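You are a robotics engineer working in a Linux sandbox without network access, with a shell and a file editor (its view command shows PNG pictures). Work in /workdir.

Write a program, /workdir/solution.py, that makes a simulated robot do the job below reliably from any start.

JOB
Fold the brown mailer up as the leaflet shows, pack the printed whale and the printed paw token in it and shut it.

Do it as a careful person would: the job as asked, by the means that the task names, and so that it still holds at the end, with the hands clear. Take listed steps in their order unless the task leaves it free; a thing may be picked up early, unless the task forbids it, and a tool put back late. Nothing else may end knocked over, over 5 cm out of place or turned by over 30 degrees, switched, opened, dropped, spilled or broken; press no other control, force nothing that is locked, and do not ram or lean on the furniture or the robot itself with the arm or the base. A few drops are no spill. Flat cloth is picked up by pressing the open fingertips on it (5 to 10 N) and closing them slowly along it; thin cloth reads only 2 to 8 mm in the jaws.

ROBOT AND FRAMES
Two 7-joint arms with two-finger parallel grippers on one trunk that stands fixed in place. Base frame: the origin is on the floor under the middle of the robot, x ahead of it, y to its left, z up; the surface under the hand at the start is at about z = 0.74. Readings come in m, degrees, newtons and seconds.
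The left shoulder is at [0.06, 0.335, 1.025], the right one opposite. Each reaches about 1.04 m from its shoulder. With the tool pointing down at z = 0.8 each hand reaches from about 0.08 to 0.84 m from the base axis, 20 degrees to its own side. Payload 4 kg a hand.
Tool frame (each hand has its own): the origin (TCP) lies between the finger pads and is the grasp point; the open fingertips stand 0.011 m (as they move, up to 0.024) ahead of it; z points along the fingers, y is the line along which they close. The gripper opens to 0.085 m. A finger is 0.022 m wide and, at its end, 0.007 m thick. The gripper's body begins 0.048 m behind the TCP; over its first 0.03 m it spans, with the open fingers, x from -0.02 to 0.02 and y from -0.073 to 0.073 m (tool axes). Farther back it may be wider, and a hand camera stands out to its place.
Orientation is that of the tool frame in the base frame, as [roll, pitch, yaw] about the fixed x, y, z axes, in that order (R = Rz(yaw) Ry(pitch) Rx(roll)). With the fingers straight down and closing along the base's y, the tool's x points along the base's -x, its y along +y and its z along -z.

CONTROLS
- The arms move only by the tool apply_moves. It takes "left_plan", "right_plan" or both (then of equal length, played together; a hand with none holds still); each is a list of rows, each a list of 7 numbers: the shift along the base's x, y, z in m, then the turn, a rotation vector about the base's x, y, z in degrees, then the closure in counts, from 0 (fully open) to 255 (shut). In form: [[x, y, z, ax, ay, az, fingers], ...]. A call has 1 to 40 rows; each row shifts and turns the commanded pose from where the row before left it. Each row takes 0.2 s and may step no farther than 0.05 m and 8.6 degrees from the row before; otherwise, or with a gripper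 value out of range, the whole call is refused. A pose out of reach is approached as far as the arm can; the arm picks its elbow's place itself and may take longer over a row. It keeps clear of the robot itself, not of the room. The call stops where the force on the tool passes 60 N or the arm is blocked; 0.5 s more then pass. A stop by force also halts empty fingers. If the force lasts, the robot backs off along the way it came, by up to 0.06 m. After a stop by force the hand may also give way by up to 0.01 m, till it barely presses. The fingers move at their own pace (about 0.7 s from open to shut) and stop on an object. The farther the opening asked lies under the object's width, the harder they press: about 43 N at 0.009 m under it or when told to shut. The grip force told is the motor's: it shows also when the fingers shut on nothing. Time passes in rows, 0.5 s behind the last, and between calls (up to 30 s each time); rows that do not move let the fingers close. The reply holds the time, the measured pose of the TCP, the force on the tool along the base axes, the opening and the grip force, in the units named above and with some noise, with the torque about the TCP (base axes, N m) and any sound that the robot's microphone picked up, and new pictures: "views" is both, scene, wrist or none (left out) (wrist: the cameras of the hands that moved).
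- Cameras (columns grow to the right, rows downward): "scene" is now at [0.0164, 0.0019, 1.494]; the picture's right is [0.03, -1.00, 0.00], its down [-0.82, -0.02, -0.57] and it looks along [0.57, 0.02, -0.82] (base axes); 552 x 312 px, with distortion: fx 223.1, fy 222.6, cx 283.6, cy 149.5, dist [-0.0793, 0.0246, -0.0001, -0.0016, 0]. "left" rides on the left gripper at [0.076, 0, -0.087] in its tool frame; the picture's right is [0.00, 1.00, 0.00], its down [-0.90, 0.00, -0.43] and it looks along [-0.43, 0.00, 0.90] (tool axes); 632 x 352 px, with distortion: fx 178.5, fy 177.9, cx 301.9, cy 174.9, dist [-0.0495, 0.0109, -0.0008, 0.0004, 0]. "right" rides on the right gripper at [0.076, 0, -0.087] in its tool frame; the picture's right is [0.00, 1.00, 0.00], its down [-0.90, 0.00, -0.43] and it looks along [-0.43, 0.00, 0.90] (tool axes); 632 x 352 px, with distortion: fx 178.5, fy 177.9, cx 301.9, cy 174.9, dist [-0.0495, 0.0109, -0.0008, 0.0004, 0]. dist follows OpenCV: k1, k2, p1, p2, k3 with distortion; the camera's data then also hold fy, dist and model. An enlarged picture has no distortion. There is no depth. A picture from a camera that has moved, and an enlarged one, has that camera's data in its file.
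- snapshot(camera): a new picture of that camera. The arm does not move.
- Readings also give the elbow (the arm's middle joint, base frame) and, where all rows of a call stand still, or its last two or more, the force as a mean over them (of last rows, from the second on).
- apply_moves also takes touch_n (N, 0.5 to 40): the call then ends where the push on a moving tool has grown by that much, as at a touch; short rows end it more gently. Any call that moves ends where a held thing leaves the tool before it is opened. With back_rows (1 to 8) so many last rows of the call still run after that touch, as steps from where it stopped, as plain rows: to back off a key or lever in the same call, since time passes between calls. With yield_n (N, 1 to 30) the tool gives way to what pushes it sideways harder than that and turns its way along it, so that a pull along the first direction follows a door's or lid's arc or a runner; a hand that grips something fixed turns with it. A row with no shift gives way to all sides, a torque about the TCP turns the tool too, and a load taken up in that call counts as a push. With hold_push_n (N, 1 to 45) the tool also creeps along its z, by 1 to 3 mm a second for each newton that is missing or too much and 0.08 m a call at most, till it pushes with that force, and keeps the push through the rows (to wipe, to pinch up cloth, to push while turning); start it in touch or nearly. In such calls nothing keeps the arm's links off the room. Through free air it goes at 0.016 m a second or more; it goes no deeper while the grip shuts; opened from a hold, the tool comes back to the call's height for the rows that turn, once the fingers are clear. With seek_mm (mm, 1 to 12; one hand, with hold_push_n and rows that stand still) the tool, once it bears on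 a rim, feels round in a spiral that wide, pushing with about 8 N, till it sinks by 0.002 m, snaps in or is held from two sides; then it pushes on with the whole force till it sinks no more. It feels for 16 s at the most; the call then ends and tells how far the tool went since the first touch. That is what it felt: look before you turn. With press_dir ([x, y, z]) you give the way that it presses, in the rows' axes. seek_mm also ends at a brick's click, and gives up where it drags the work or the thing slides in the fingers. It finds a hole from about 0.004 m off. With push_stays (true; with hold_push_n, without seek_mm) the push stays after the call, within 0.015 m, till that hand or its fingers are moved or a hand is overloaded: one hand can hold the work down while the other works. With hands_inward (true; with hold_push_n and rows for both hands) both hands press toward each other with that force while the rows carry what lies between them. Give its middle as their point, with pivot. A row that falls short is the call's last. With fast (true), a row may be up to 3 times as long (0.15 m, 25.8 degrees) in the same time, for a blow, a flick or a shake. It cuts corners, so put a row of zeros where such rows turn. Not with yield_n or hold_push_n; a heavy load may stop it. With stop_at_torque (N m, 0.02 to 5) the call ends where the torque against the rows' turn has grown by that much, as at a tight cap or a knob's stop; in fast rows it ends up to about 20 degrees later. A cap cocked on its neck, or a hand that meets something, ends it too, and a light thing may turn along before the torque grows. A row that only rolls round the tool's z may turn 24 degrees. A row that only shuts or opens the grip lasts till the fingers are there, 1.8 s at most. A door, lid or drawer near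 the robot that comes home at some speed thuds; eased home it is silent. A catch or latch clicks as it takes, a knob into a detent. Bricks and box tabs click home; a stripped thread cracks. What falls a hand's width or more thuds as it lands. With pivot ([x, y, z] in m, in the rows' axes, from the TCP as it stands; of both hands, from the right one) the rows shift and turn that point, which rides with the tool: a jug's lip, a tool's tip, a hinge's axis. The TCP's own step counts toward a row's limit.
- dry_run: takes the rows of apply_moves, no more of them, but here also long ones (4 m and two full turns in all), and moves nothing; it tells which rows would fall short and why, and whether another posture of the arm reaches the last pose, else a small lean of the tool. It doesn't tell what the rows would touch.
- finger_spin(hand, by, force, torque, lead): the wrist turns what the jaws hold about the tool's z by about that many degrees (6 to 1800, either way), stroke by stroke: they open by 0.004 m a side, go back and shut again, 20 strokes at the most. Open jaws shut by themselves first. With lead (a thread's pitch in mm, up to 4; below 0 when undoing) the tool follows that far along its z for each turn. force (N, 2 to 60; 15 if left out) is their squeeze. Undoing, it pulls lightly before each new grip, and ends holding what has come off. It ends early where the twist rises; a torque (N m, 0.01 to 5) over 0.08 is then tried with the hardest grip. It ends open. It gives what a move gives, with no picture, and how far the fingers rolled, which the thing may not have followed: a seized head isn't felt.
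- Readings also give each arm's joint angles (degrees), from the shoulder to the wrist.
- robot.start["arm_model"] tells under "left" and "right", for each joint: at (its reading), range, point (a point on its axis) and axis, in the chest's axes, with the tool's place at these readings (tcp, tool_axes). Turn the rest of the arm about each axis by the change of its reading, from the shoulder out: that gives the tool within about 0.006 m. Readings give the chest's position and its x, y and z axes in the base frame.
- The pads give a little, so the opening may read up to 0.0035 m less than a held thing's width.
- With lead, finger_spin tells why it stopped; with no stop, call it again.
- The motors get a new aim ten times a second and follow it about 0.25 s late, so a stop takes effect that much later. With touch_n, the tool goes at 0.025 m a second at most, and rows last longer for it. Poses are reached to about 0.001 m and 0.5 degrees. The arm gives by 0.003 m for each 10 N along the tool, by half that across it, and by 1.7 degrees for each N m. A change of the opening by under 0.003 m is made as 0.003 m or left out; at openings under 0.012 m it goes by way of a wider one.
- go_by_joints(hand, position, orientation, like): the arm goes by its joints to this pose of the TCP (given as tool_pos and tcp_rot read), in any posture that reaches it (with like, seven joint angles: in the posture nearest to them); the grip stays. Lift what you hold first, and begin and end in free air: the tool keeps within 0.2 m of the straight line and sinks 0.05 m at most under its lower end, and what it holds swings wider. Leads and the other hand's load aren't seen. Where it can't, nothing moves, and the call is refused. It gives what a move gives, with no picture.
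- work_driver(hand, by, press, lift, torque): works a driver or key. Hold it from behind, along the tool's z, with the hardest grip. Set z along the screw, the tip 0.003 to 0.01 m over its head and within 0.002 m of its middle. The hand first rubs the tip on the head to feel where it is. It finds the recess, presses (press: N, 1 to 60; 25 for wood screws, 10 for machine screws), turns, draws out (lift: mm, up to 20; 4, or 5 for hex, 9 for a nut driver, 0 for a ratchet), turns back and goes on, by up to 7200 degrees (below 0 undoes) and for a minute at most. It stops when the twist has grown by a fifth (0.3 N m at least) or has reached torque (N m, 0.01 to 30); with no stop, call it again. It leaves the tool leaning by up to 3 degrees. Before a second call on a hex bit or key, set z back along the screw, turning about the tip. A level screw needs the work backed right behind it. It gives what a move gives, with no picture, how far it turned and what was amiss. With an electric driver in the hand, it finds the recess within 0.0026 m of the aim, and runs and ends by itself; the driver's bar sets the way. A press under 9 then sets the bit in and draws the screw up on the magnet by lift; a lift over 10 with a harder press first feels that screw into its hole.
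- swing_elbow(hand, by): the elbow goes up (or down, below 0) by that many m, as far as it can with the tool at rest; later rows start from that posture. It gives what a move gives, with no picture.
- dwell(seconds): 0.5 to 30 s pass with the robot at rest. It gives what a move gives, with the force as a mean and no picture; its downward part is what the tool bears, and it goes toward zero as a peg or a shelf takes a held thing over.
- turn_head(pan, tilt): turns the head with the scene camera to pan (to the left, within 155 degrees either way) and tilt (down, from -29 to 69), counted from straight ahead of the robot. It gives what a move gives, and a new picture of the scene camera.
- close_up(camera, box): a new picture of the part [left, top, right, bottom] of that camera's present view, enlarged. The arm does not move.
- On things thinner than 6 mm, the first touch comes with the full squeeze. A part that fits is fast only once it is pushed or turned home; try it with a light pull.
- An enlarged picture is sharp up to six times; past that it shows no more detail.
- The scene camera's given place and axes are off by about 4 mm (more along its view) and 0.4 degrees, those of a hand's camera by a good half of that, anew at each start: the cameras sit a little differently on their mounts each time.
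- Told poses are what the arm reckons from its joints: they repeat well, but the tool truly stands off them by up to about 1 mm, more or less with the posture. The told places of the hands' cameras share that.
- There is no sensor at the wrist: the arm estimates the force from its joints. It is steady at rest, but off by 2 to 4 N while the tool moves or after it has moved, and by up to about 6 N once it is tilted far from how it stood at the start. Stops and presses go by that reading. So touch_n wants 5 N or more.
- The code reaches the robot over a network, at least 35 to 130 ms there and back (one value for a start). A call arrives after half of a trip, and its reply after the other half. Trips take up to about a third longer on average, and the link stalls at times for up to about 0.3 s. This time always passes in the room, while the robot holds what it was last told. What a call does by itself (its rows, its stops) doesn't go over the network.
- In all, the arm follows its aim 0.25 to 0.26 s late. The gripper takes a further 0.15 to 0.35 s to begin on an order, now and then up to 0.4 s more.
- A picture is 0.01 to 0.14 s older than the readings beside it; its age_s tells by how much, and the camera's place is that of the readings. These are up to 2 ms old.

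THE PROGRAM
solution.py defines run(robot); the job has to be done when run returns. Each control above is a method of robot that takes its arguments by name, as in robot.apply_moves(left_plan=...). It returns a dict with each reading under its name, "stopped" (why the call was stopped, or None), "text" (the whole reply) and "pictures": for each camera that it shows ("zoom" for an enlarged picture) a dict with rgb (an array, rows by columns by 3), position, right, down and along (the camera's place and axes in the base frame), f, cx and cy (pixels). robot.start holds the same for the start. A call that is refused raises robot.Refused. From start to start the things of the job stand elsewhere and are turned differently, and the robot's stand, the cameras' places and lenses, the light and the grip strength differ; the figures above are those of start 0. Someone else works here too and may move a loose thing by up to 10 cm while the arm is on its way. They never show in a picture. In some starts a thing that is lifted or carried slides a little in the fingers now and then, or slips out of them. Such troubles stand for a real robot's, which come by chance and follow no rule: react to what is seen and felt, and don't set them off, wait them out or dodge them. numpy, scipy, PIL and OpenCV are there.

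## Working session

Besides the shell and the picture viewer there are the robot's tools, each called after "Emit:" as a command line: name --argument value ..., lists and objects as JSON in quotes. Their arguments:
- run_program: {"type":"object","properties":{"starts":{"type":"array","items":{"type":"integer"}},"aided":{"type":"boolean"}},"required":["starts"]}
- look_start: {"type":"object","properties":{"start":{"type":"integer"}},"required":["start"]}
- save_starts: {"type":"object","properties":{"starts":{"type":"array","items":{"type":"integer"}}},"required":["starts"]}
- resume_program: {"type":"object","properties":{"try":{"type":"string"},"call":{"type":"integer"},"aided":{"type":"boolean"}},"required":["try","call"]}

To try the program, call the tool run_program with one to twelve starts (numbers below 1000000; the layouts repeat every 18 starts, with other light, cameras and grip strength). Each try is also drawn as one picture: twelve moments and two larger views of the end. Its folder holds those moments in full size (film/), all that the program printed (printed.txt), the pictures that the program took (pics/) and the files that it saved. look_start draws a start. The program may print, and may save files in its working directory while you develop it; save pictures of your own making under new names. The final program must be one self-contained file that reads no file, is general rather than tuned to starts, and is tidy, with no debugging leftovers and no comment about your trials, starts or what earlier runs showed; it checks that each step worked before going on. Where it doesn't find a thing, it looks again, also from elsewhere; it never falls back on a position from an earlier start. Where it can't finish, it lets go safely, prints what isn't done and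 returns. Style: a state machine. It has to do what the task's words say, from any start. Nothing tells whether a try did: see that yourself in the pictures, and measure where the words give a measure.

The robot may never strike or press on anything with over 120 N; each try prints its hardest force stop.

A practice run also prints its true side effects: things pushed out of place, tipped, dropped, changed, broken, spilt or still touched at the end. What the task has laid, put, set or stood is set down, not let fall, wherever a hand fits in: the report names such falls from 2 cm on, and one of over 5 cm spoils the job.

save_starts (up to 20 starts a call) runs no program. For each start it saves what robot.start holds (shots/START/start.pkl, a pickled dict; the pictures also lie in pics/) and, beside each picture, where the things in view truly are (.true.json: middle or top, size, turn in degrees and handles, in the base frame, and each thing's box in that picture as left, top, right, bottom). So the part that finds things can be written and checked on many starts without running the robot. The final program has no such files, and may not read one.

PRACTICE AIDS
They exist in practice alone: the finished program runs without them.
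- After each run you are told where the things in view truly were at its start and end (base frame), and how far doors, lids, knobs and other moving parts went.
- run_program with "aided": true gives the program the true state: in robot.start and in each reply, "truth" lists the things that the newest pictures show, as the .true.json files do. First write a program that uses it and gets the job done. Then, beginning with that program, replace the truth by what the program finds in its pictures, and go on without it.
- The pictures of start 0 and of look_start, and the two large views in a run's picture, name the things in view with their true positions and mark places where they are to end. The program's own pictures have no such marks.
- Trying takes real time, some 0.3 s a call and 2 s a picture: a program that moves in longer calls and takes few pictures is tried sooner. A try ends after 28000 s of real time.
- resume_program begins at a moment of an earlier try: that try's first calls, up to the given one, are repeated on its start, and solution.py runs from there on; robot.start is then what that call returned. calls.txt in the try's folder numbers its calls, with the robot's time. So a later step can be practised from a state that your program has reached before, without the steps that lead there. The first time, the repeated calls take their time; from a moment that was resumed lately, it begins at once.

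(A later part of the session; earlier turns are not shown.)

```bash
cd /workdir; for f in e19 e25 e29 e30 e31; do echo "## $f"; cat dev/$f.py; done; echo "## chk"; cat dev/chk.py; echo "## util"; cat dev/util.py; echo "## kin"; cat dev/kin.py; echo "## sheet"; cat dev/sheet.py; echo '## fake'; cat dev/fake.py; cat dev/mk.sh; cat dev/pr.py
```

```text
## e19
def main(d):
    d.frame_truth(); d.guard = 10
    back_wall(d)
    d.frame_truth()
    front_wall(d)
    back_wall2(d)
    d.go(left=[tip((60,220,190),rz(60)@V,0), tip((-60,120,150),V,85), tip((-5,0,120),V,85)], right=tip((-40,-225,130),rz(-60)@V), tag='above')
    d.guard = 0; slide(d,'left',470,0,u=-5); d.guard = 10
    up(d,'left',110)
    ears(d,'L')
    ears(d,'R')
## e25
def main(d):
    look(d); d.frame_truth(); d.guard = 15
    s=-1; B='right'
    J = lambda w, z: tip((-5, 79.7 * s, z), V, w)
    d.go(right=[J(30,100), J(30,24)], hold=2)
    d.go(right=(None,None,255), hold=5, tag='shut')
    d.go(right=(None,None,counts(30)), hold=3, tag='open')
    T = tip((-5, 78.5 * s, 72), V, 0)
    d.go(**{B: [(T[0], T[1], counts(30))]}, tag='out'); d.go(**{B: T}, hold=4)
    d.go(**{B: over(T, -12)}, step=2, touch_n=5, tag='touch')
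    d.go(**{B: (None, None)}, hold=8, hold_push_n=30, press_dir=[0, 0, -1], tag='press')
    up(d, B, 30); d.go(**{B: tip((-20, 200 * s, 170), V)})
    look(d, half=170)
## e29
def main(d):
    d.frame_truth(); d.guard = 10
    d.go(right=tip((20,-220,170),side_R(-1,50),50), left=[tip((-20,120,260),V,0),tip((60,0,260),V,0)])
    fold_tuck(d,138)
    d.go(left=tip((20,150,260),side_R(1,60),0))
    fold_wing(d,'L',emax=163)
    d.go(right=(None,None,counts(40)),hold=3); d.go(right=lid_grip(40,110),tag='let go')
    d.go(left=[tip((0,215,200),rz(90)@V,70), tip((0,215,200),rz(180)@V,70), tip((0,215,200),rz(270)@V,70)])
    d.frame_truth()
    hold_top(d,1)
    fold_wing(d,'R',flex=9,emax=160)
    shut(d)
## e30
def main(d):
    d.frame(0,0,0); d.verbose=False
    W=np.array([546,302,0.]); T=np.array([565,-351,0.])
    R=lean_robot(115)
    cam=lambda p:(p+(0,0,170)-R@np.array([76,0,-87.]),R,0)
    d.go(left=cam(W),right=cam(T),hold=2)
    d.zoom('left',W+(0,0,16),75); d.zoom('right',T+(0,0,16),75)
    print(d.T['printed whale'],d.T['printed paw token'])
    d.go(left=(W+(0,0,60),V),right=(T+(0,0,60),V),hold=2,views='wrist')
    d.zoom('left',W+(0,0,16),75); d.zoom('right',T+(0,0,16),75)
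    print({k:v for k,v in d.last['pictures']['zoom'].items() if k!='rgb'})
    print(d.last['text'][:600])
## e31
def main(d):
    d.verbose=False
    d.frame(372,0,0)
    d.go(left=((60,230,200),V,0),right=((60,-230,200),V,0))
    print(d.r['left_joint angles'],d.r['left_elbow'],d.r['right_joint angles'],d.r['right_elbow'])
    def dry(h,P):
        p,R=d.wor(P); c=d.cmd[h]
        row=[*map(float,(p-c[0])/1000),*map(float,Rot.from_matrix(R@c[1].T).as_rotvec(degrees=True)),0]
        return d.robot.dry_run(**{h+'_plan':[row]})['text'][:230].replace('\n',' / ').replace(' hand would fall short: row 1 (row 1:','')
    for h,s in (('left',1),('right',-1)):
      for v in (40,0,-40):
        print(h,v*s,dry(h,tip((-125,v*s,0),lean_robot(55))))
    d.go(left=[tip((-90,60,70),lean_robot(70)),tip((-125,15,10),lean_robot(55))],tag='fw')
    print(d.r['left_joint angles'],d.r['left_elbow'])
    d.snap('scene')
    d.go(left=tip((-10,0,70),V,85)); d.zoom('left',(-57,0,0),60)
## chk
exec(open('/workdir/dev/lib.py').read()); exec(open('/workdir/dev/model.py').read())
import sys; sys.path.insert(0, '/workdir/dev'); import kin
from scipy.spatial import cKDTree
PN = ['pad', 'back', 'link', 'body', 'cam']
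def clear(pose, q, edge=-1e9, lim=6):
    X, part = cloud(pose); out = {}
    for n in PANELS:
        R, t = placed(n, q); F = (X - t) @ R; o = outside(n, F); dz = np.abs(F[:, 2] - 1.5) - 1.5
        dd = np.where((o < 0) & (dz < 0), np.maximum(o, dz), np.hypot(np.maximum(o, 0), np.maximum(dz, 0)))
        for lo, hi in ((0, 1), (2, 4)):
            m = (part >= lo) & (part <= hi); i = dd[m].argmin()
            if dd[m][i] < lim: out[n + ':' + PN[part[m][i]]] = round(float(dd[m][i]))
    m = X[:, 0] > edge
    if m.any() and X[m, 2].min() < lim: out['table:' + PN[part[m][X[m, 2].argmin()]]] = round(float(X[m, 2].min()))
    return out
def hands(a, b):
    A, pa = cloud(a); B, pb = cloud(b); dd, j = cKDTree(A[::2]).query(B[::2]); i = dd.argmin()
    return f'{dd[i]:.0f}({PN[pa[::2][j[i]]]}-{PN[pb[::2][i]]})'
def reach(h, poses, O, q=None):
    """follow poses; returns text of joint margins"""
    out = []
    for p in poses:
        P, R = (np.array([O[0], O[1], 740]) + p[0]) / 1000, p[1]
        if q is None:
            best = None
            for j7 in (-140, -50, 50, 140):
                s = kin.M[h]['q0'].copy(); s[6] = np.radians(j7); c, e = kin.ik(h, P, R, s, 80); sc = kin.margin(h, c)[0] - e * 5
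                if best is None or sc > best[0]: best = sc, c, e
            _, q, e = best
        else: q, e = kin.ik(h, P, R, q, 30)
        m = kin.margin(h, q); out.append(f'{m[0]:.0f}/J{m[1]}' + (f'!{e:.0f}' if e > 2 else ''))
    return ' '.join(out) + ' q=' + str(np.degrees(q).round().astype(int))
def draw(scenes, path='/workdir/tmp/a.png', s=1.0, c=(0, 0, 70), views=((90, 0), (0, 0), (0, 89.9)), size=(400, 300)):
    rows = []
    for q, poses in scenes:
        ims = []
        for az, el in views:
            f = np.array([cs(az)[0] * cs(el)[0], cs(az)[1] * cs(el)[0], -cs(el)[1]]); r = unit(np.cross(f, (0, 0, 1))); dn = np.cross(f, r)
            pr = lambda X: np.column_stack([(X - c) @ r * s + size[0] / 2, (X - c) @ dn * s + size[1] / 2]).round().astype(np.int32)
            im = np.full((size[1], size[0], 3), 255, np.uint8)
            for k, p in enumerate(poses):
                X, part = cloud(p); U = pr(X); m = (U >= 0).all(1) & (U[:, 0] < size[0]) & (U[:, 1] < size[1])
                im[U[m, 1], U[m, 0]] = np.where((part[m] == 0)[:, None], (0, 0, 0), [(200, 120, 60), (60, 160, 60), (160, 60, 160)][k % 3])
            for n in PANELS:
                R, t = placed(n, q); V = np.array([(*p, 1.5) for p in PANELS[n][3]]) @ R.T + t
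                cv2.polylines(im, [pr(V)], True, (0, 60, 220), 1, cv2.LINE_AA)
            cv2.rectangle(im, (0, 0), size, (0, 0, 0)); ims.append(im)
        rows.append(np.hstack(ims))
    cv2.imwrite(path, np.vstack(rows))
## util
import json, cv2, numpy as np, glob, os
def loadpic(path):
    p = json.load(open(path[:-4] + '.json'))
    for k in ('position', 'right', 'down', 'along'): p[k] = np.array(p[k])
    p['rgb'] = cv2.imread(path)[:, :, ::-1].copy(); return p
def project(pic, P):
    d = np.atleast_2d(P) / 1000 - pic['position']
    z = d @ pic['along']; x = d @ pic['right'] / z; y = d @ pic['down'] / z
    if pic.get('dist') is not None:
        k1, k2, p1, p2, k3 = pic['dist']; q = x * x + y * y; g = 1 + k1 * q + k2 * q * q + k3 * q ** 3
        x, y = x * g + 2 * p1 * x * y + p2 * (q + 2 * x * x), y * g + p1 * (q + 2 * y * y) + 2 * p2 * x * y
    return np.column_stack([pic['cx'] + pic['f'] * x, pic['cy'] + pic.get('fy', pic['f']) * y])
def rect(pic, O, yaw, u0, u1, v0, v1, s, z=3):
    U, V = np.meshgrid(np.arange(u1, u0, -1 / s), np.arange(v1, v0, -1 / s), indexing='ij')
    c, n = np.cos(np.radians(yaw)), np.sin(np.radians(yaw))
    P = np.stack([O[0] + c * U - n * V, O[1] + n * U + c * V, 740 + z + 0 * U], -1).reshape(-1, 3)
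    q = project(pic, P).astype(np.float32).reshape(*U.shape, 2)
    return cv2.remap(pic['rgb'], q[..., 0], q[..., 1], cv2.INTER_CUBIC)
## kin
import pickle, numpy as np
from scipy.spatial.transform import Rotation as Rot
S = pickle.load(open('/workdir/shots/0/start.pkl', 'rb')); AM = S['arm_model']; CH = np.array(S['chest position'])
def _R(a, t):
    K = np.array([[0, -a[2], a[1]], [a[2], 0, -a[0]], [-a[1], a[0], 0]]); return np.eye(3) + np.sin(t) * K + (1 - np.cos(t)) * K @ K
M = {h: dict(q0=np.radians(m['at']), lim=np.radians(m['range']), P=np.array(m['point']) + CH, A=np.array(m['axis']) / np.linalg.norm(m['axis'], axis=1)[:, None], tcp=np.array(m['tcp']) + CH, R=np.array(m['tool_axes']).T) for h, m in AM.items()}
def fk(h, q):
    m = M[h]; R = np.eye(3); t = np.zeros(3); P = []; A = []
    for i in range(7):
        P.append(R @ m['P'][i] + t); A.append(R @ m['A'][i])
        Ri = _R(m['A'][i], q[i] - m['q0'][i]); t = t + R @ (m['P'][i] - Ri @ m['P'][i]); R = R @ Ri
    return R @ m['tcp'] + t, R @ m['R'], np.array(P), np.array(A)
def ik(h, p, R, q, it=60, w=0.03):
    lim = M[h]['lim']; mid = lim.mean(1); half = (lim[:, 1] - lim[:, 0]) / 2
    for k in range(it):
        pp, RR, P, A = fk(h, q)
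        e = np.r_[p - pp, Rot.from_matrix(R @ RR.T).as_rotvec() * 0.3]
        J = np.vstack([np.cross(A, pp - P).T, A.T * 0.3]); Ji = J.T @ np.linalg.inv(J @ J.T + 1e-4 * np.eye(6))
        x = (q - mid) / half
        dq = Ji @ e + (np.eye(7) - Ji @ J) @ (-w * 6 * x ** 5) * (k < it - 8)
        q = np.clip(q + dq * min(1, 0.3 / (np.abs(dq).max() + 1e-9)), lim[:, 0], lim[:, 1])
        if w == 0 and np.linalg.norm(e) < 1e-4: break
    return q, np.linalg.norm(e) * 1000
def margin(h, q):
    lim = M[h]['lim']; m = np.degrees(np.minimum(q - lim[:, 0], lim[:, 1] - q)); return m.min(), int(m.argmin()) + 1
## sheet
#!/usr/bin/env python3
"""sheet.py RUN [cols] [scale] [first] [last]: contact sheet of the run's pictures -> tmp/sheet.png"""
import sys, glob, os, cv2, numpy as np
a = sys.argv[1:]
run = a[0] if a else 'last'
runs = sorted(glob.glob('/workdir/runs/*'))
d = runs[-1] if run == 'last' else [r for r in runs if os.path.basename(r).startswith(run)][-1]
cols = int(a[1]) if len(a) > 1 else 3; sc = float(a[2]) if len(a) > 2 else 1
fs = [f for f in sorted(glob.glob(d + '/pics/*.png')) if not os.path.basename(f).startswith('000')]
if len(a) > 3:
    if ',' in a[3]: sel = set(map(int, filter(None, a[3].split(',')))); fs = [f for f in fs if int(os.path.basename(f).split('_')[0]) in sel]
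    else:
        lo = int(a[3]); hi = int(a[4]) if len(a) > 4 else 10**9
        fs = fs[lo:] if lo < 0 else [f for f in fs if lo <= int(os.path.basename(f).split('_')[0]) <= hi]
W, H = int(552 * sc), int(312 * sc); ims = []
for f in fs:
    im = cv2.resize(cv2.imread(f), (W, H), interpolation=cv2.INTER_AREA if sc <= 1 else cv2.INTER_CUBIC)
    cv2.putText(im, os.path.basename(f)[:-4], (3, 14), 0, 0.45, (0, 255, 255), 1, cv2.LINE_AA); ims.append(im)
while len(ims) % cols: ims.append(np.zeros_like(ims[0]))
cv2.imwrite('/workdir/tmp/sheet.png', np.vstack([np.hstack(ims[i:i + cols]) for i in range(0, len(ims), cols)]))
print(d, len(fs))
## fake
"""offline path check: runs a stage with a fake robot, prints clearances and reach"""
exec(open('/workdir/dev/chk.py').read())
#!/bin/bash
cat /workdir/dev/lib.py /workdir/dev/model.py "$@" > /workdir/solution.py
#!/usr/bin/env python3
"""pr.py KEYS [run] [first]: the printed log with only these hinge angles"""
import sys, glob, re, os
keys = sys.argv[1].split(','); runs = sorted(glob.glob('/workdir/runs/*'))
d = runs[-1] if len(sys.argv) < 3 or sys.argv[2] == 'last' else [r for r in runs if os.path.basename(r).startswith(sys.argv[2])][-1]
for l in open(d + '/printed.txt').read().split('\n'):
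    l = re.sub(r' ([A-Z]{2,3})=-?[\d.]+', lambda m: m.group(0) if m.group(1) in keys else '', l)
    l = re.sub(r' +', ' ', l); l = re.sub(r' e\[[^\]]*\] [\d.]+d', '', l)
    print(l[:260])
```

View /workdir/start0/pics/000_scene.png

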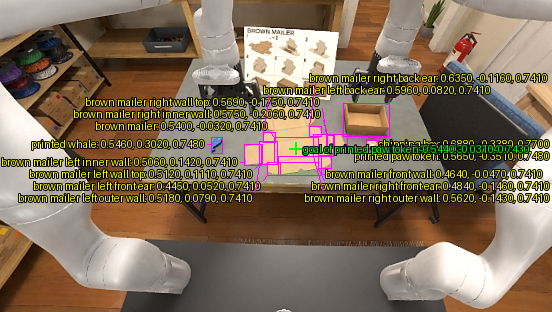

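```bash
cd /workdir; ls runs | tail -45 | tr '\n' ' '; ls shots/0 shots/0/pics; python3 -c "
import pickle
s=pickle.load(open('shots/3/start.pkl','rb'))
for k,v in s.items():
    if k=='pictures':
        for c,p in v.items(): print(c,{a:(b if a!='rgb' else b.shape) for a,b in p.items()})
    elif k!='arm_model': print(k, str(v)[:300])
"; cat shots/3/pics/*scene*.true.json | head -c 3000
```

```text
002_start0 003_start0 004_start0 005_start0 006_start0 007_start0 008_start0 009_start0 010_start0 011_start0 012_start0 013_start0 014_start0 015_start0 016_start0 017_start0 018_start0 019_start0 020_start0 021_start0 022_start0 023_start0 024_start0 025_start0 026_start0 027_start0 028_start0 029_start0 030_start0 031_start0 032_start0 033_start0 034_start0 035_start0 036_start0 037_start0 038_start0 039_start16 040_start16 shots/0:
pics
start.pkl

shots/0/pics:
000_left.json
000_left.png
000_left.true.json
000_right.json
000_right.png
000_right.true.json
000_scene.json
000_scene.png
000_scene.true.json
stopped None
text t: 0.0
left_tool_pos: [0.4353, 0.1479, 1.069]
left_tcp_rot: [179.9, 0.0, -180.0]
left_force: [0.0, 0.0, 0.0]
left_moment: [0.0, 0.0, 0.0]
left_grip_width: 0.0853
left_grip_force: 0.0
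left_joint angles: [-4.9, 20.0, -43.9, 83.8, 13.9, 81.9, 140.8]
left_elbow: [0.198, 0.3489, 1.4219]
right_tool_pos: [
t 0.0
left_tool_pos [0.4353, 0.1479, 1.069]
left_tcp_rot [179.9, 0.0, -180.0]
left_force [0.0, 0.0, 0.0]
left_moment [0.0, 0.0, 0.0]
left_grip_width 0.0853
left_grip_force 0.0
left_joint angles [-4.9, 20.0, -43.9, 83.8, 13.9, 81.9, 140.8]
left_elbow [0.198, 0.3489, 1.4219]
right_tool_pos [0.4769, -0.2595, 1.0817]
right_tcp_rot [180.0, 0.1, -179.9]
right_force [0.0, 0.0, 0.0]
right_moment [0.0, 0.0, 0.0]
right_grip_width 0.0853
right_grip_force 0.1
right_joint angles [-33.5, 30.6, -72.8, 80.5, 29.1, 89.6, 143.1]
right_elbow [0.2289, -0.454, 1.3899]
chest position [0.0001, 0.0001, 1.0249]
chest axes [[1.0, 0.0004, 0.0], [-0.0004, 1.0, 0.0], [0.0, 0.0, 1.0]]
head pan, tilt [5.9, 57.7]
scene {'position': array([0.0135, 0.0072, 1.491 ]), 'right': array([ 0.103 , -0.9947,  0.    ]), 'down': array([-0.8406, -0.0871, -0.5346]), 'along': array([ 0.5318,  0.0551, -0.8451]), 'f': 284.5, 'cx': 283.6, 'cy': 149.5, 'fy': 283.9, 'dist': array([-0.0793,  0.0246, -0.0001, -0.0016,  0.    ]), 'model': 'radial', 'age_s': 0.081, 'rgb': (312, 552, 3)}
right {'position': array([ 0.4012, -0.2602,  1.168 ]), 'right': array([-0.0038,  1.    ,  0.0013]), 'down': array([0.9027, 0.0028, 0.4304]), 'along': array([ 0.4304,  0.0029, -0.9027]), 'f': 178.5, 'cx': 301.9, 'cy': 174.9, 'fy': 177.9, 'dist': array([-0.0495,  0.0109, -0.0008,  0.0004,  0.    ]), 'model': 'radial', 'age_s': 0.077, 'rgb': (352, 632, 3)}
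left {'position': array([0.3599, 0.1477, 1.1563]), 'right': array([-0.0013,  1.    ,  0.0023]), 'down': array([9.033e-01, 3.000e-04, 4.290e-01]), 'along': array([ 0.429 ,  0.0026, -0.9033]), 'f': 178.5, 'cx': 301.9, 'cy': 174.9, 'fy': 177.9, 'dist': array([-0.0495,  0.0109, -0.0008,  0.0004,  0.    ]), 'model': 'radial', 'age_s': 0.07, 'rgb': (352, 632, 3)}
{"time_s": 0.0, "things": [{"name": "brown mailer", "centre": [0.478, -0.091, 0.741], "size": [0.166, 0.098, 0.003], "yaw": -110.0, "tilt": 0, "foot_top_z": [0.74, 0.743], "box": [301, 133, 363, 179]}, {"name": "printed whale", "centre": [0.526, 0.302, 0.748], "size": [0.078, 0.035, 0.016], "yaw": 29.0, "tilt": 0, "foot_top_z": [0.74, 0.756], "box": [203, 122, 218, 141]}, {"name": "brown mailer inside", "top": [0.481, -0.093, 0.743], "size": [0.122, 0.071], "yaw": -110.0}, {"name": "printed paw token", "centre": [0.525, -0.309, 0.748], "size": [0.046, 0.046, 0.016], "yaw": -117.0, "tilt": 0, "foot_top_z": [0.74, 0.756], "box": [393, 141, 409, 155]}, {"name": "brown mailer right back ear", "centre": [0.514, -0.213, 0.741], "handles": [[0.505, -0.226, 0.741]], "moves": "turns", "axis": [-0.94, 0.35, 0.0], "pivot": [0.524, -0.194, 0.741], "now": 0.0, "shut_open": [90.0, 0.0], "box": [362, 140, 379, 157]}, {"name": "brown mailer right wall top", "centre": [0.427, -0.228, 0.741], "moves": "turns", "axis": [-0.94, 0.35, 0.0], "pivot": [0.428, -0.225, 0.741], "now": -0.0, "shut_open": [90.0, 0.0], "box": [372, 161, 383, 188]}, {"name": "brown mailer right inner wall", "centre": [0.415, -0.258, 0.741], "handles": [[0.408, -0.278, 0.741]], "moves": "turns", "axis": [-0.94, 0.35, 0.0], "pivot": [0.425, -0.231, 0.741], "now": -0.0, "shut_open": [90.0, 0.0], "box": [374, 163, 400, 195]}, {"name": "brown mailer right outer wall",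 "centre": [0.438, -0.197, 0.741], "moves": "turns", "axis": [-0.94, 0.35, 0.0], "pivot": [0.448, -0.169, 0.741], "now": -0.0, "shut_open": [90.0, 0.0], "box": [352, 153, 381, 188]}, {"name": "brown mailer left front ear", "centre": [0.441, 0.03, 0.741], "handles": [[0.45, 0.044, 0.741]], "moves": "turns", "axis": [0.94, -0.35, 0.0], "pivot": [0.431, 0.011, 0.741], "now": -0.0, "shut_open": [90.0, 0.0], "box": [283, 153, 302, 172]}, {"name": "brown mailer left inner wall", "centre": [0.54, 0.075, 0.741], "handles": [[0.547, 0.095, 0.741]], "moves": "turns", "axis": [0.94, -0.35, 0.0], "pivot": [0.53, 0.048, 0.741], "now": -0.0, "shut_open": [90.0, 0.0], "box": [267, 122, 294, 149]}, {"name": "brown mailer left wall top", "centre": [0.529, 0.045, 0.741], "moves": "turns", "axis": [0.94, -0.35, 0.0], "pivot": [0.527, 0.042, 0.741], "now": -0.0, "shut_open": [90.0, 0.0], "box": [283, 127, 296, 149]}, {"name": "brown mailer right lid wing", "centre": [0.59, -0.233, 0.741], "handles": [[0.592, -0.256, 0.741]], "moves": "turns", "axis": [-0.94, 0.35, 0.0], "pivot": [0.596, -0.213, 0.741], "now": 0.0, "shut_open": [90.0, 0.0], "box": [365, 119, 385, 139]}, {"name": "brown mailer left outer wall", "centre": [0.517, 0.015, 0.741], "moves": "turns", "axis": [0.94, -0.35, 0.0], "pivot": [0.507, -0.013, 0.741], "now": -0.0, "shut_open": [90.0, 0.0], "box": [284, 127, 313, 158]}, {"name": "brown mailer right front ear", "centre": [0.37, -0.159, 0.741], "handles": [[0.368, -0.175, 0.741]], "moves": "turns", "axis": [-0.94, 0.35, 0.0], "pivot": [0.3
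```

```bash
cd /workdir; python3 - <<'E'
import cv2, numpy as np, pickle
ims=[]
for s in range(18):
    p=pickle.load(open(f'shots/{s}/start.pkl','rb'))['pictures']['scene']
    im=p['rgb'][:,:,::-1].copy()[20:250,100:480]
    cv2.putText(im,str(s),(3,16),0,0.6,(0,255,255),2); ims.append(im)
cv2.imwrite('tmp/a.png',np.vstack([np.hstack(ims[i:i+4]+[np.zeros_like(ims[0])]*(4-len(ims[i:i+4]))) for i in range(0,18,4)]))
E
```

```text
(no output)
```

View /workdir/tmp/a.png

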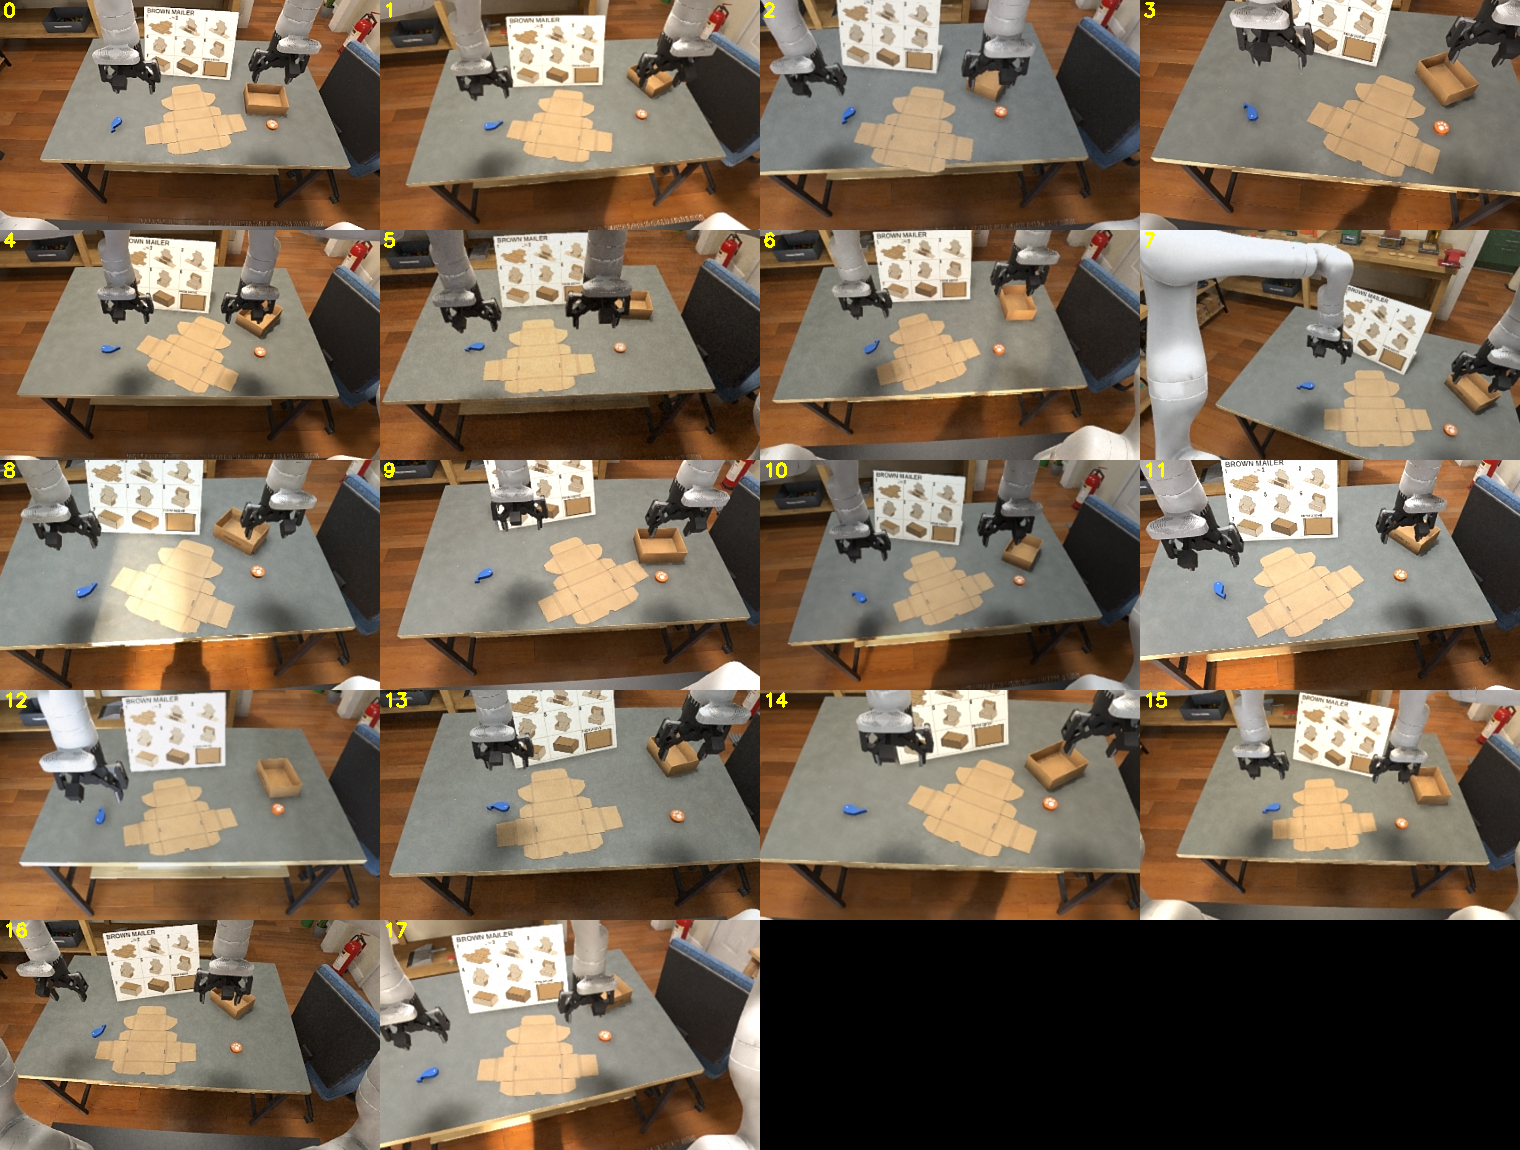

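```bash
cd /workdir; grep -h -o -E "\|\| .{0,260}" runs/*/printed.txt | sed -E 's/[0-9]+(\.[0-9]+)?/N/g' | sort | uniq -c | sort -rn | head -24; grep -h -o -E "STOP .{0,200}" runs/*/printed.txt | sed -E 's/[0-9]+(\.[0-9]+)?/N/g' | cut -c1-170| sort | uniq -c | sort -rn | head; ls runs/037_start0; python3 - <<'E'
import json,numpy as np
for s in range(18):
    T={t['name']:t for t in json.load(open(f'/workdir/shots/{s}/pics/000_scene.true.json'))['things']}
    f=lambda n:(np.array(T[n]['centre'][:2])*1000).round().astype(int).tolist()+[T[n]['yaw']] if n in T else None
    print(s,f('brown mailer'),T['brown mailer']['size'],f('printed whale'),f('printed paw token'),f('shipping box'),T.get('shipping box',{}).get('size'))
E
```

```text
     11 || stops so far: N, the hardest at N N  >  | M [-N -N -N. ] yaw N tilt N
      6 || right hand out of reach, approached as far as the arm can: row N (row N: joint N at its end (N is at the shoulder); short by N m and N degrees)  >  | M [N. N. N.] yaw N tilt N
      3 || stops so far: N, the hardest at N N  > BW=N FW=N LBE=-N LFE=N LOW=N LWT=N RBE=-N RFE=N RIW=N ROW=N RWT=-N | M [N. -N.  N.] yaw -N tilt N
      2 || stops so far: N, the hardest at N N  > BW=N FW=N LBE=-N LFE=N LOW=N LWT=N RBE=-N RFE=-N ROW=N | M [N. -N.  N.] yaw -N tilt N
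      2 || stops so far: N, the hardest at N N  > BW=N FW=N LBE=-N LFE=N LOW=N LWT=N LID=N RFE=N RLW=-N TF=N | M [N. -N.  N.] yaw -N tilt N
      1 || stops so far: N, the hardest at N N  > BW=N FW=N LBE=-N LID=-N RBE=N RFE=N RLW=-N ROW=N RWT=N TF=N | M [-N -N  -N. ] yaw N tilt N
      1 || stops so far: N, the hardest at N N  > BW=N FW=N LBE=-N LFE=N LOW=N LWT=N RFE=-N RIW=N ROW=N | M [N. -N.  N.] yaw -N tilt N
      1 || stops so far: N, the hardest at N N  > BW=N FW=N LBE=-N LFE=N LOW=N LWT=N RBE=-N RFE=N ROW=N RWT=-N | M [N. -N.  N.] yaw -N tilt N
      1 || stops so far: N, the hardest at N N  > BW=N FW=N LBE=-N LFE=N LOW=N LWT=N RBE=-N RFE=-N RIW=N ROW=N RWT=-N | M [N. -N.  N.] yaw -N tilt N
      1 || stops so far: N, the hardest at N N  > BW=N FW=N LBE=-N LFE=N LOW=N LID=-N RBE=N RFE=N RIW=N ROW=N RWT=-N | M [N. -N.  N.] yaw -N tilt N
      1 || stops so far: N, the hardest at N N  > BW=N FW=N LBE=-N LFE=N LOW=N LID=-N RBE=N RFE=N RIW=N RLW=N ROW=-N RWT=N | M [N.  N.  N.] yaw -N tilt N
      1 || stops so far: N, the hardest at N N  > BW=N FW=N LBE=-N LFE=N LOW=N LID=-N RBE=N RFE=N RIW=N RLW=-N RWT=N | M [N. -N.  N.] yaw -N tilt N
      1 || stopped in row N (right hand): the force on the tool changed by as much as was asked; the commanded pose now lies on the row's line, as far along as the tool got
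      1 || stopped in row N (left hand): the force on the tool changed by as much as was asked; the commanded pose now lies on the row's line, as far along as the tool got
      1 || right hand out of reach, approached as far as the arm can: row N (row N: joint N at its end (N is at the shoulder); short by N m and N degrees)  > BW=N FW=N LBE=N LFE=N LWT=N RFE=-N RIW=N RWT=-N | M [ N. -N.  N.] yaw N tilt N
      1 || right hand out of reach, approached as far as the arm can: row N (row N: joint N at its end (N is at the shoulder); short by N m and N degrees)
      1 || left hand out of reach, approached as far as the arm can: row N (row N: the arm would meet the robot's body; short by N m and N degrees)
      1 || left hand out of reach, approached as far as the arm can: row N (row N: joint N, N at its end (N is at the shoulder); short by N m and N degrees)
      1 || left hand out of reach, approached as far as the arm can: row N (row N: joint N at its end (N is at the shoulder); short by N m and N degrees)  > BW=N FW=N LFE=-N LID=N RBE=-N RFE=-N RWT=-N | M [N. N. N.] yaw N tilt N
      1 || left hand out of reach, approached as far as the arm can: row N (row N: joint N at its end (N is at the shoulder); short by N m and N degrees)  > BW=-N FW=-N LIW=N LOW=-N LWT=N RIW=N ROW=-N | M [N. N. N.] yaw -N tilt N
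      1 || heard: thud / stops so far: N, the hardest at N N  >  | M [-N -N -N. ] yaw N tilt N
      1 || heard: click  > BW=N FW=N LWT=N LID=-N RBE=N RFE=N RIW=N ROW=N RWT=N TF=N | M [ N. -N.  N.] yaw N tilt N
      1 || heard: click  > BW=N FW=N LBE=N LFE=N LIW=N LOW=N LWT=N LID=N RBE=N RFE=N ROW=N | M [N. N. N.] yaw N tilt N
      5 STOP touch
      4 STOP touch  >  | M [N. N. N.] yaw N tilt N
      2 STOP stopped in row N (right hand): the force on the tool passed its limit at N N (the readings are from after the stop); the commanded pose is now the me  > BW=N FW=N LB
      2 STOP stopped in row N (left hand): the held thing left the tool; the commanded pose is now the measured one  >  | M [N. -N.  N.] yaw N tilt N
      1 STOP touch || heard: click  > BW=N FW=N LWT=N LID=-N RBE=N RFE=N RIW=N ROW=N RWT=N TF=N | M [ N. -N.  N.] yaw N tilt N
      1 STOP touch  > FW=N LFE=N LIW=N LOW=N LWT=N LID=N RBE=N RFE=N RIW=N ROW=N RWT=N | M [-N.  N.  N.] yaw N tilt N
      1 STOP touch  > FW=N LFE=N LIW=N LOW=N LWT=N LID=-N RBE=N RFE=N RIW=N ROW=N RWT=N | M [N. N. N.] yaw N tilt N
      1 STOP touch  > BW=N FW=N LBE=N LIW=N LLW=N LOW=N LWT=N LID=N RBE=N RWT=N TF=N | M [N. N. N.] yaw N tilt N
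      1 STOP touch  > BW=N FW=N LBE=N LIW=N LLW=N LOW=N LWT=N LID=N RBE=N RWT=N TF=N | M [-N. -N.  N.] yaw N tilt N
      1 STOP touch  > BW=N FW=N LBE=N LFE=N LIW=N LOW=N LWT=N LID=N RBE=N RFE=N ROW=N | M [N. N. N.] yaw N tilt N
calls.txt
film
film.png
pics
printed.txt
solution.py
0 [540, -32, -79.0] [0.166, 0.098, 0.003] [546, 302, 154.0] [565, -351, -108.0] [688, -338, 87.0] [0.17, 0.13, 0.06]
1 [539, -43, -105.0] [0.166, 0.098, 0.003] [609, 220, -83.0] [609, -398, -61.0] None None
2 [478, 76, -103.0] [0.166, 0.098, 0.003] [598, 326, 148.0] [585, -251, -79.0] None None
3 [478, -91, -110.0] [0.166, 0.098, 0.003] [526, 302, 29.0] [525, -309, -117.0] None None
4 [532, -9, -118.0] [0.166, 0.098, 0.003] [585, 298, -93.0] [574, -309, -113.0] None None
5 [555, 61, -88.0] [0.166, 0.098, 0.003] [660, 322, 96.0] [630, -258, -68.0] None None
6 [475, 31, -73.0] [0.166, 0.098, 0.003] [549, 263, -52.0] [511, -257, -104.0] None None
7 [491, -26, -71.0] [0.166, 0.098, 0.003] [543, 299, 109.0] [533, -300, -55.0] None None
8 [484, 7, -116.0] [0.166, 0.098, 0.003] [518, 287, -65.0] [560, -301, -72.0] None None
9 [476, -149, -66.0] [0.166, 0.098, 0.003] [551, 257, 123.0] [509, -398, -86.0] None None
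10 [539, -69, -72.0] [0.166, 0.098, 0.003] [562, 279, 42.0] [580, -389, -109.0] None None
11 [536, -16, -64.0] [0.166, 0.098, 0.003] [597, 285, -165.0] [594, -352, -69.0] None None
12 [580, 17, -78.0] [0.166, 0.098, 0.003] [628, 318, -8.0] [656, -359, -95.0] None None
13 [482, -8, -82.0] [0.166, 0.098, 0.003] [564, 201, 81.0] [498, -409, -71.0] None None
14 [497, -72, -114.0] [0.166, 0.098, 0.003] [507, 301, -104.0] [554, -334, -74.0] None None
15 [477, 6, -83.0] [0.166, 0.098, 0.003] [551, 233, 109.0] [493, -307, -80.0] None None
16 [476, 178, -88.0] [0.166, 0.098, 0.003] [563, 398, -44.0] [512, -196, -78.0] None None
17 [535, -62, -101.0] [0.166, 0.098, 0.003] [593, 315, 105.0] [608, -333, -95.0] None None
```

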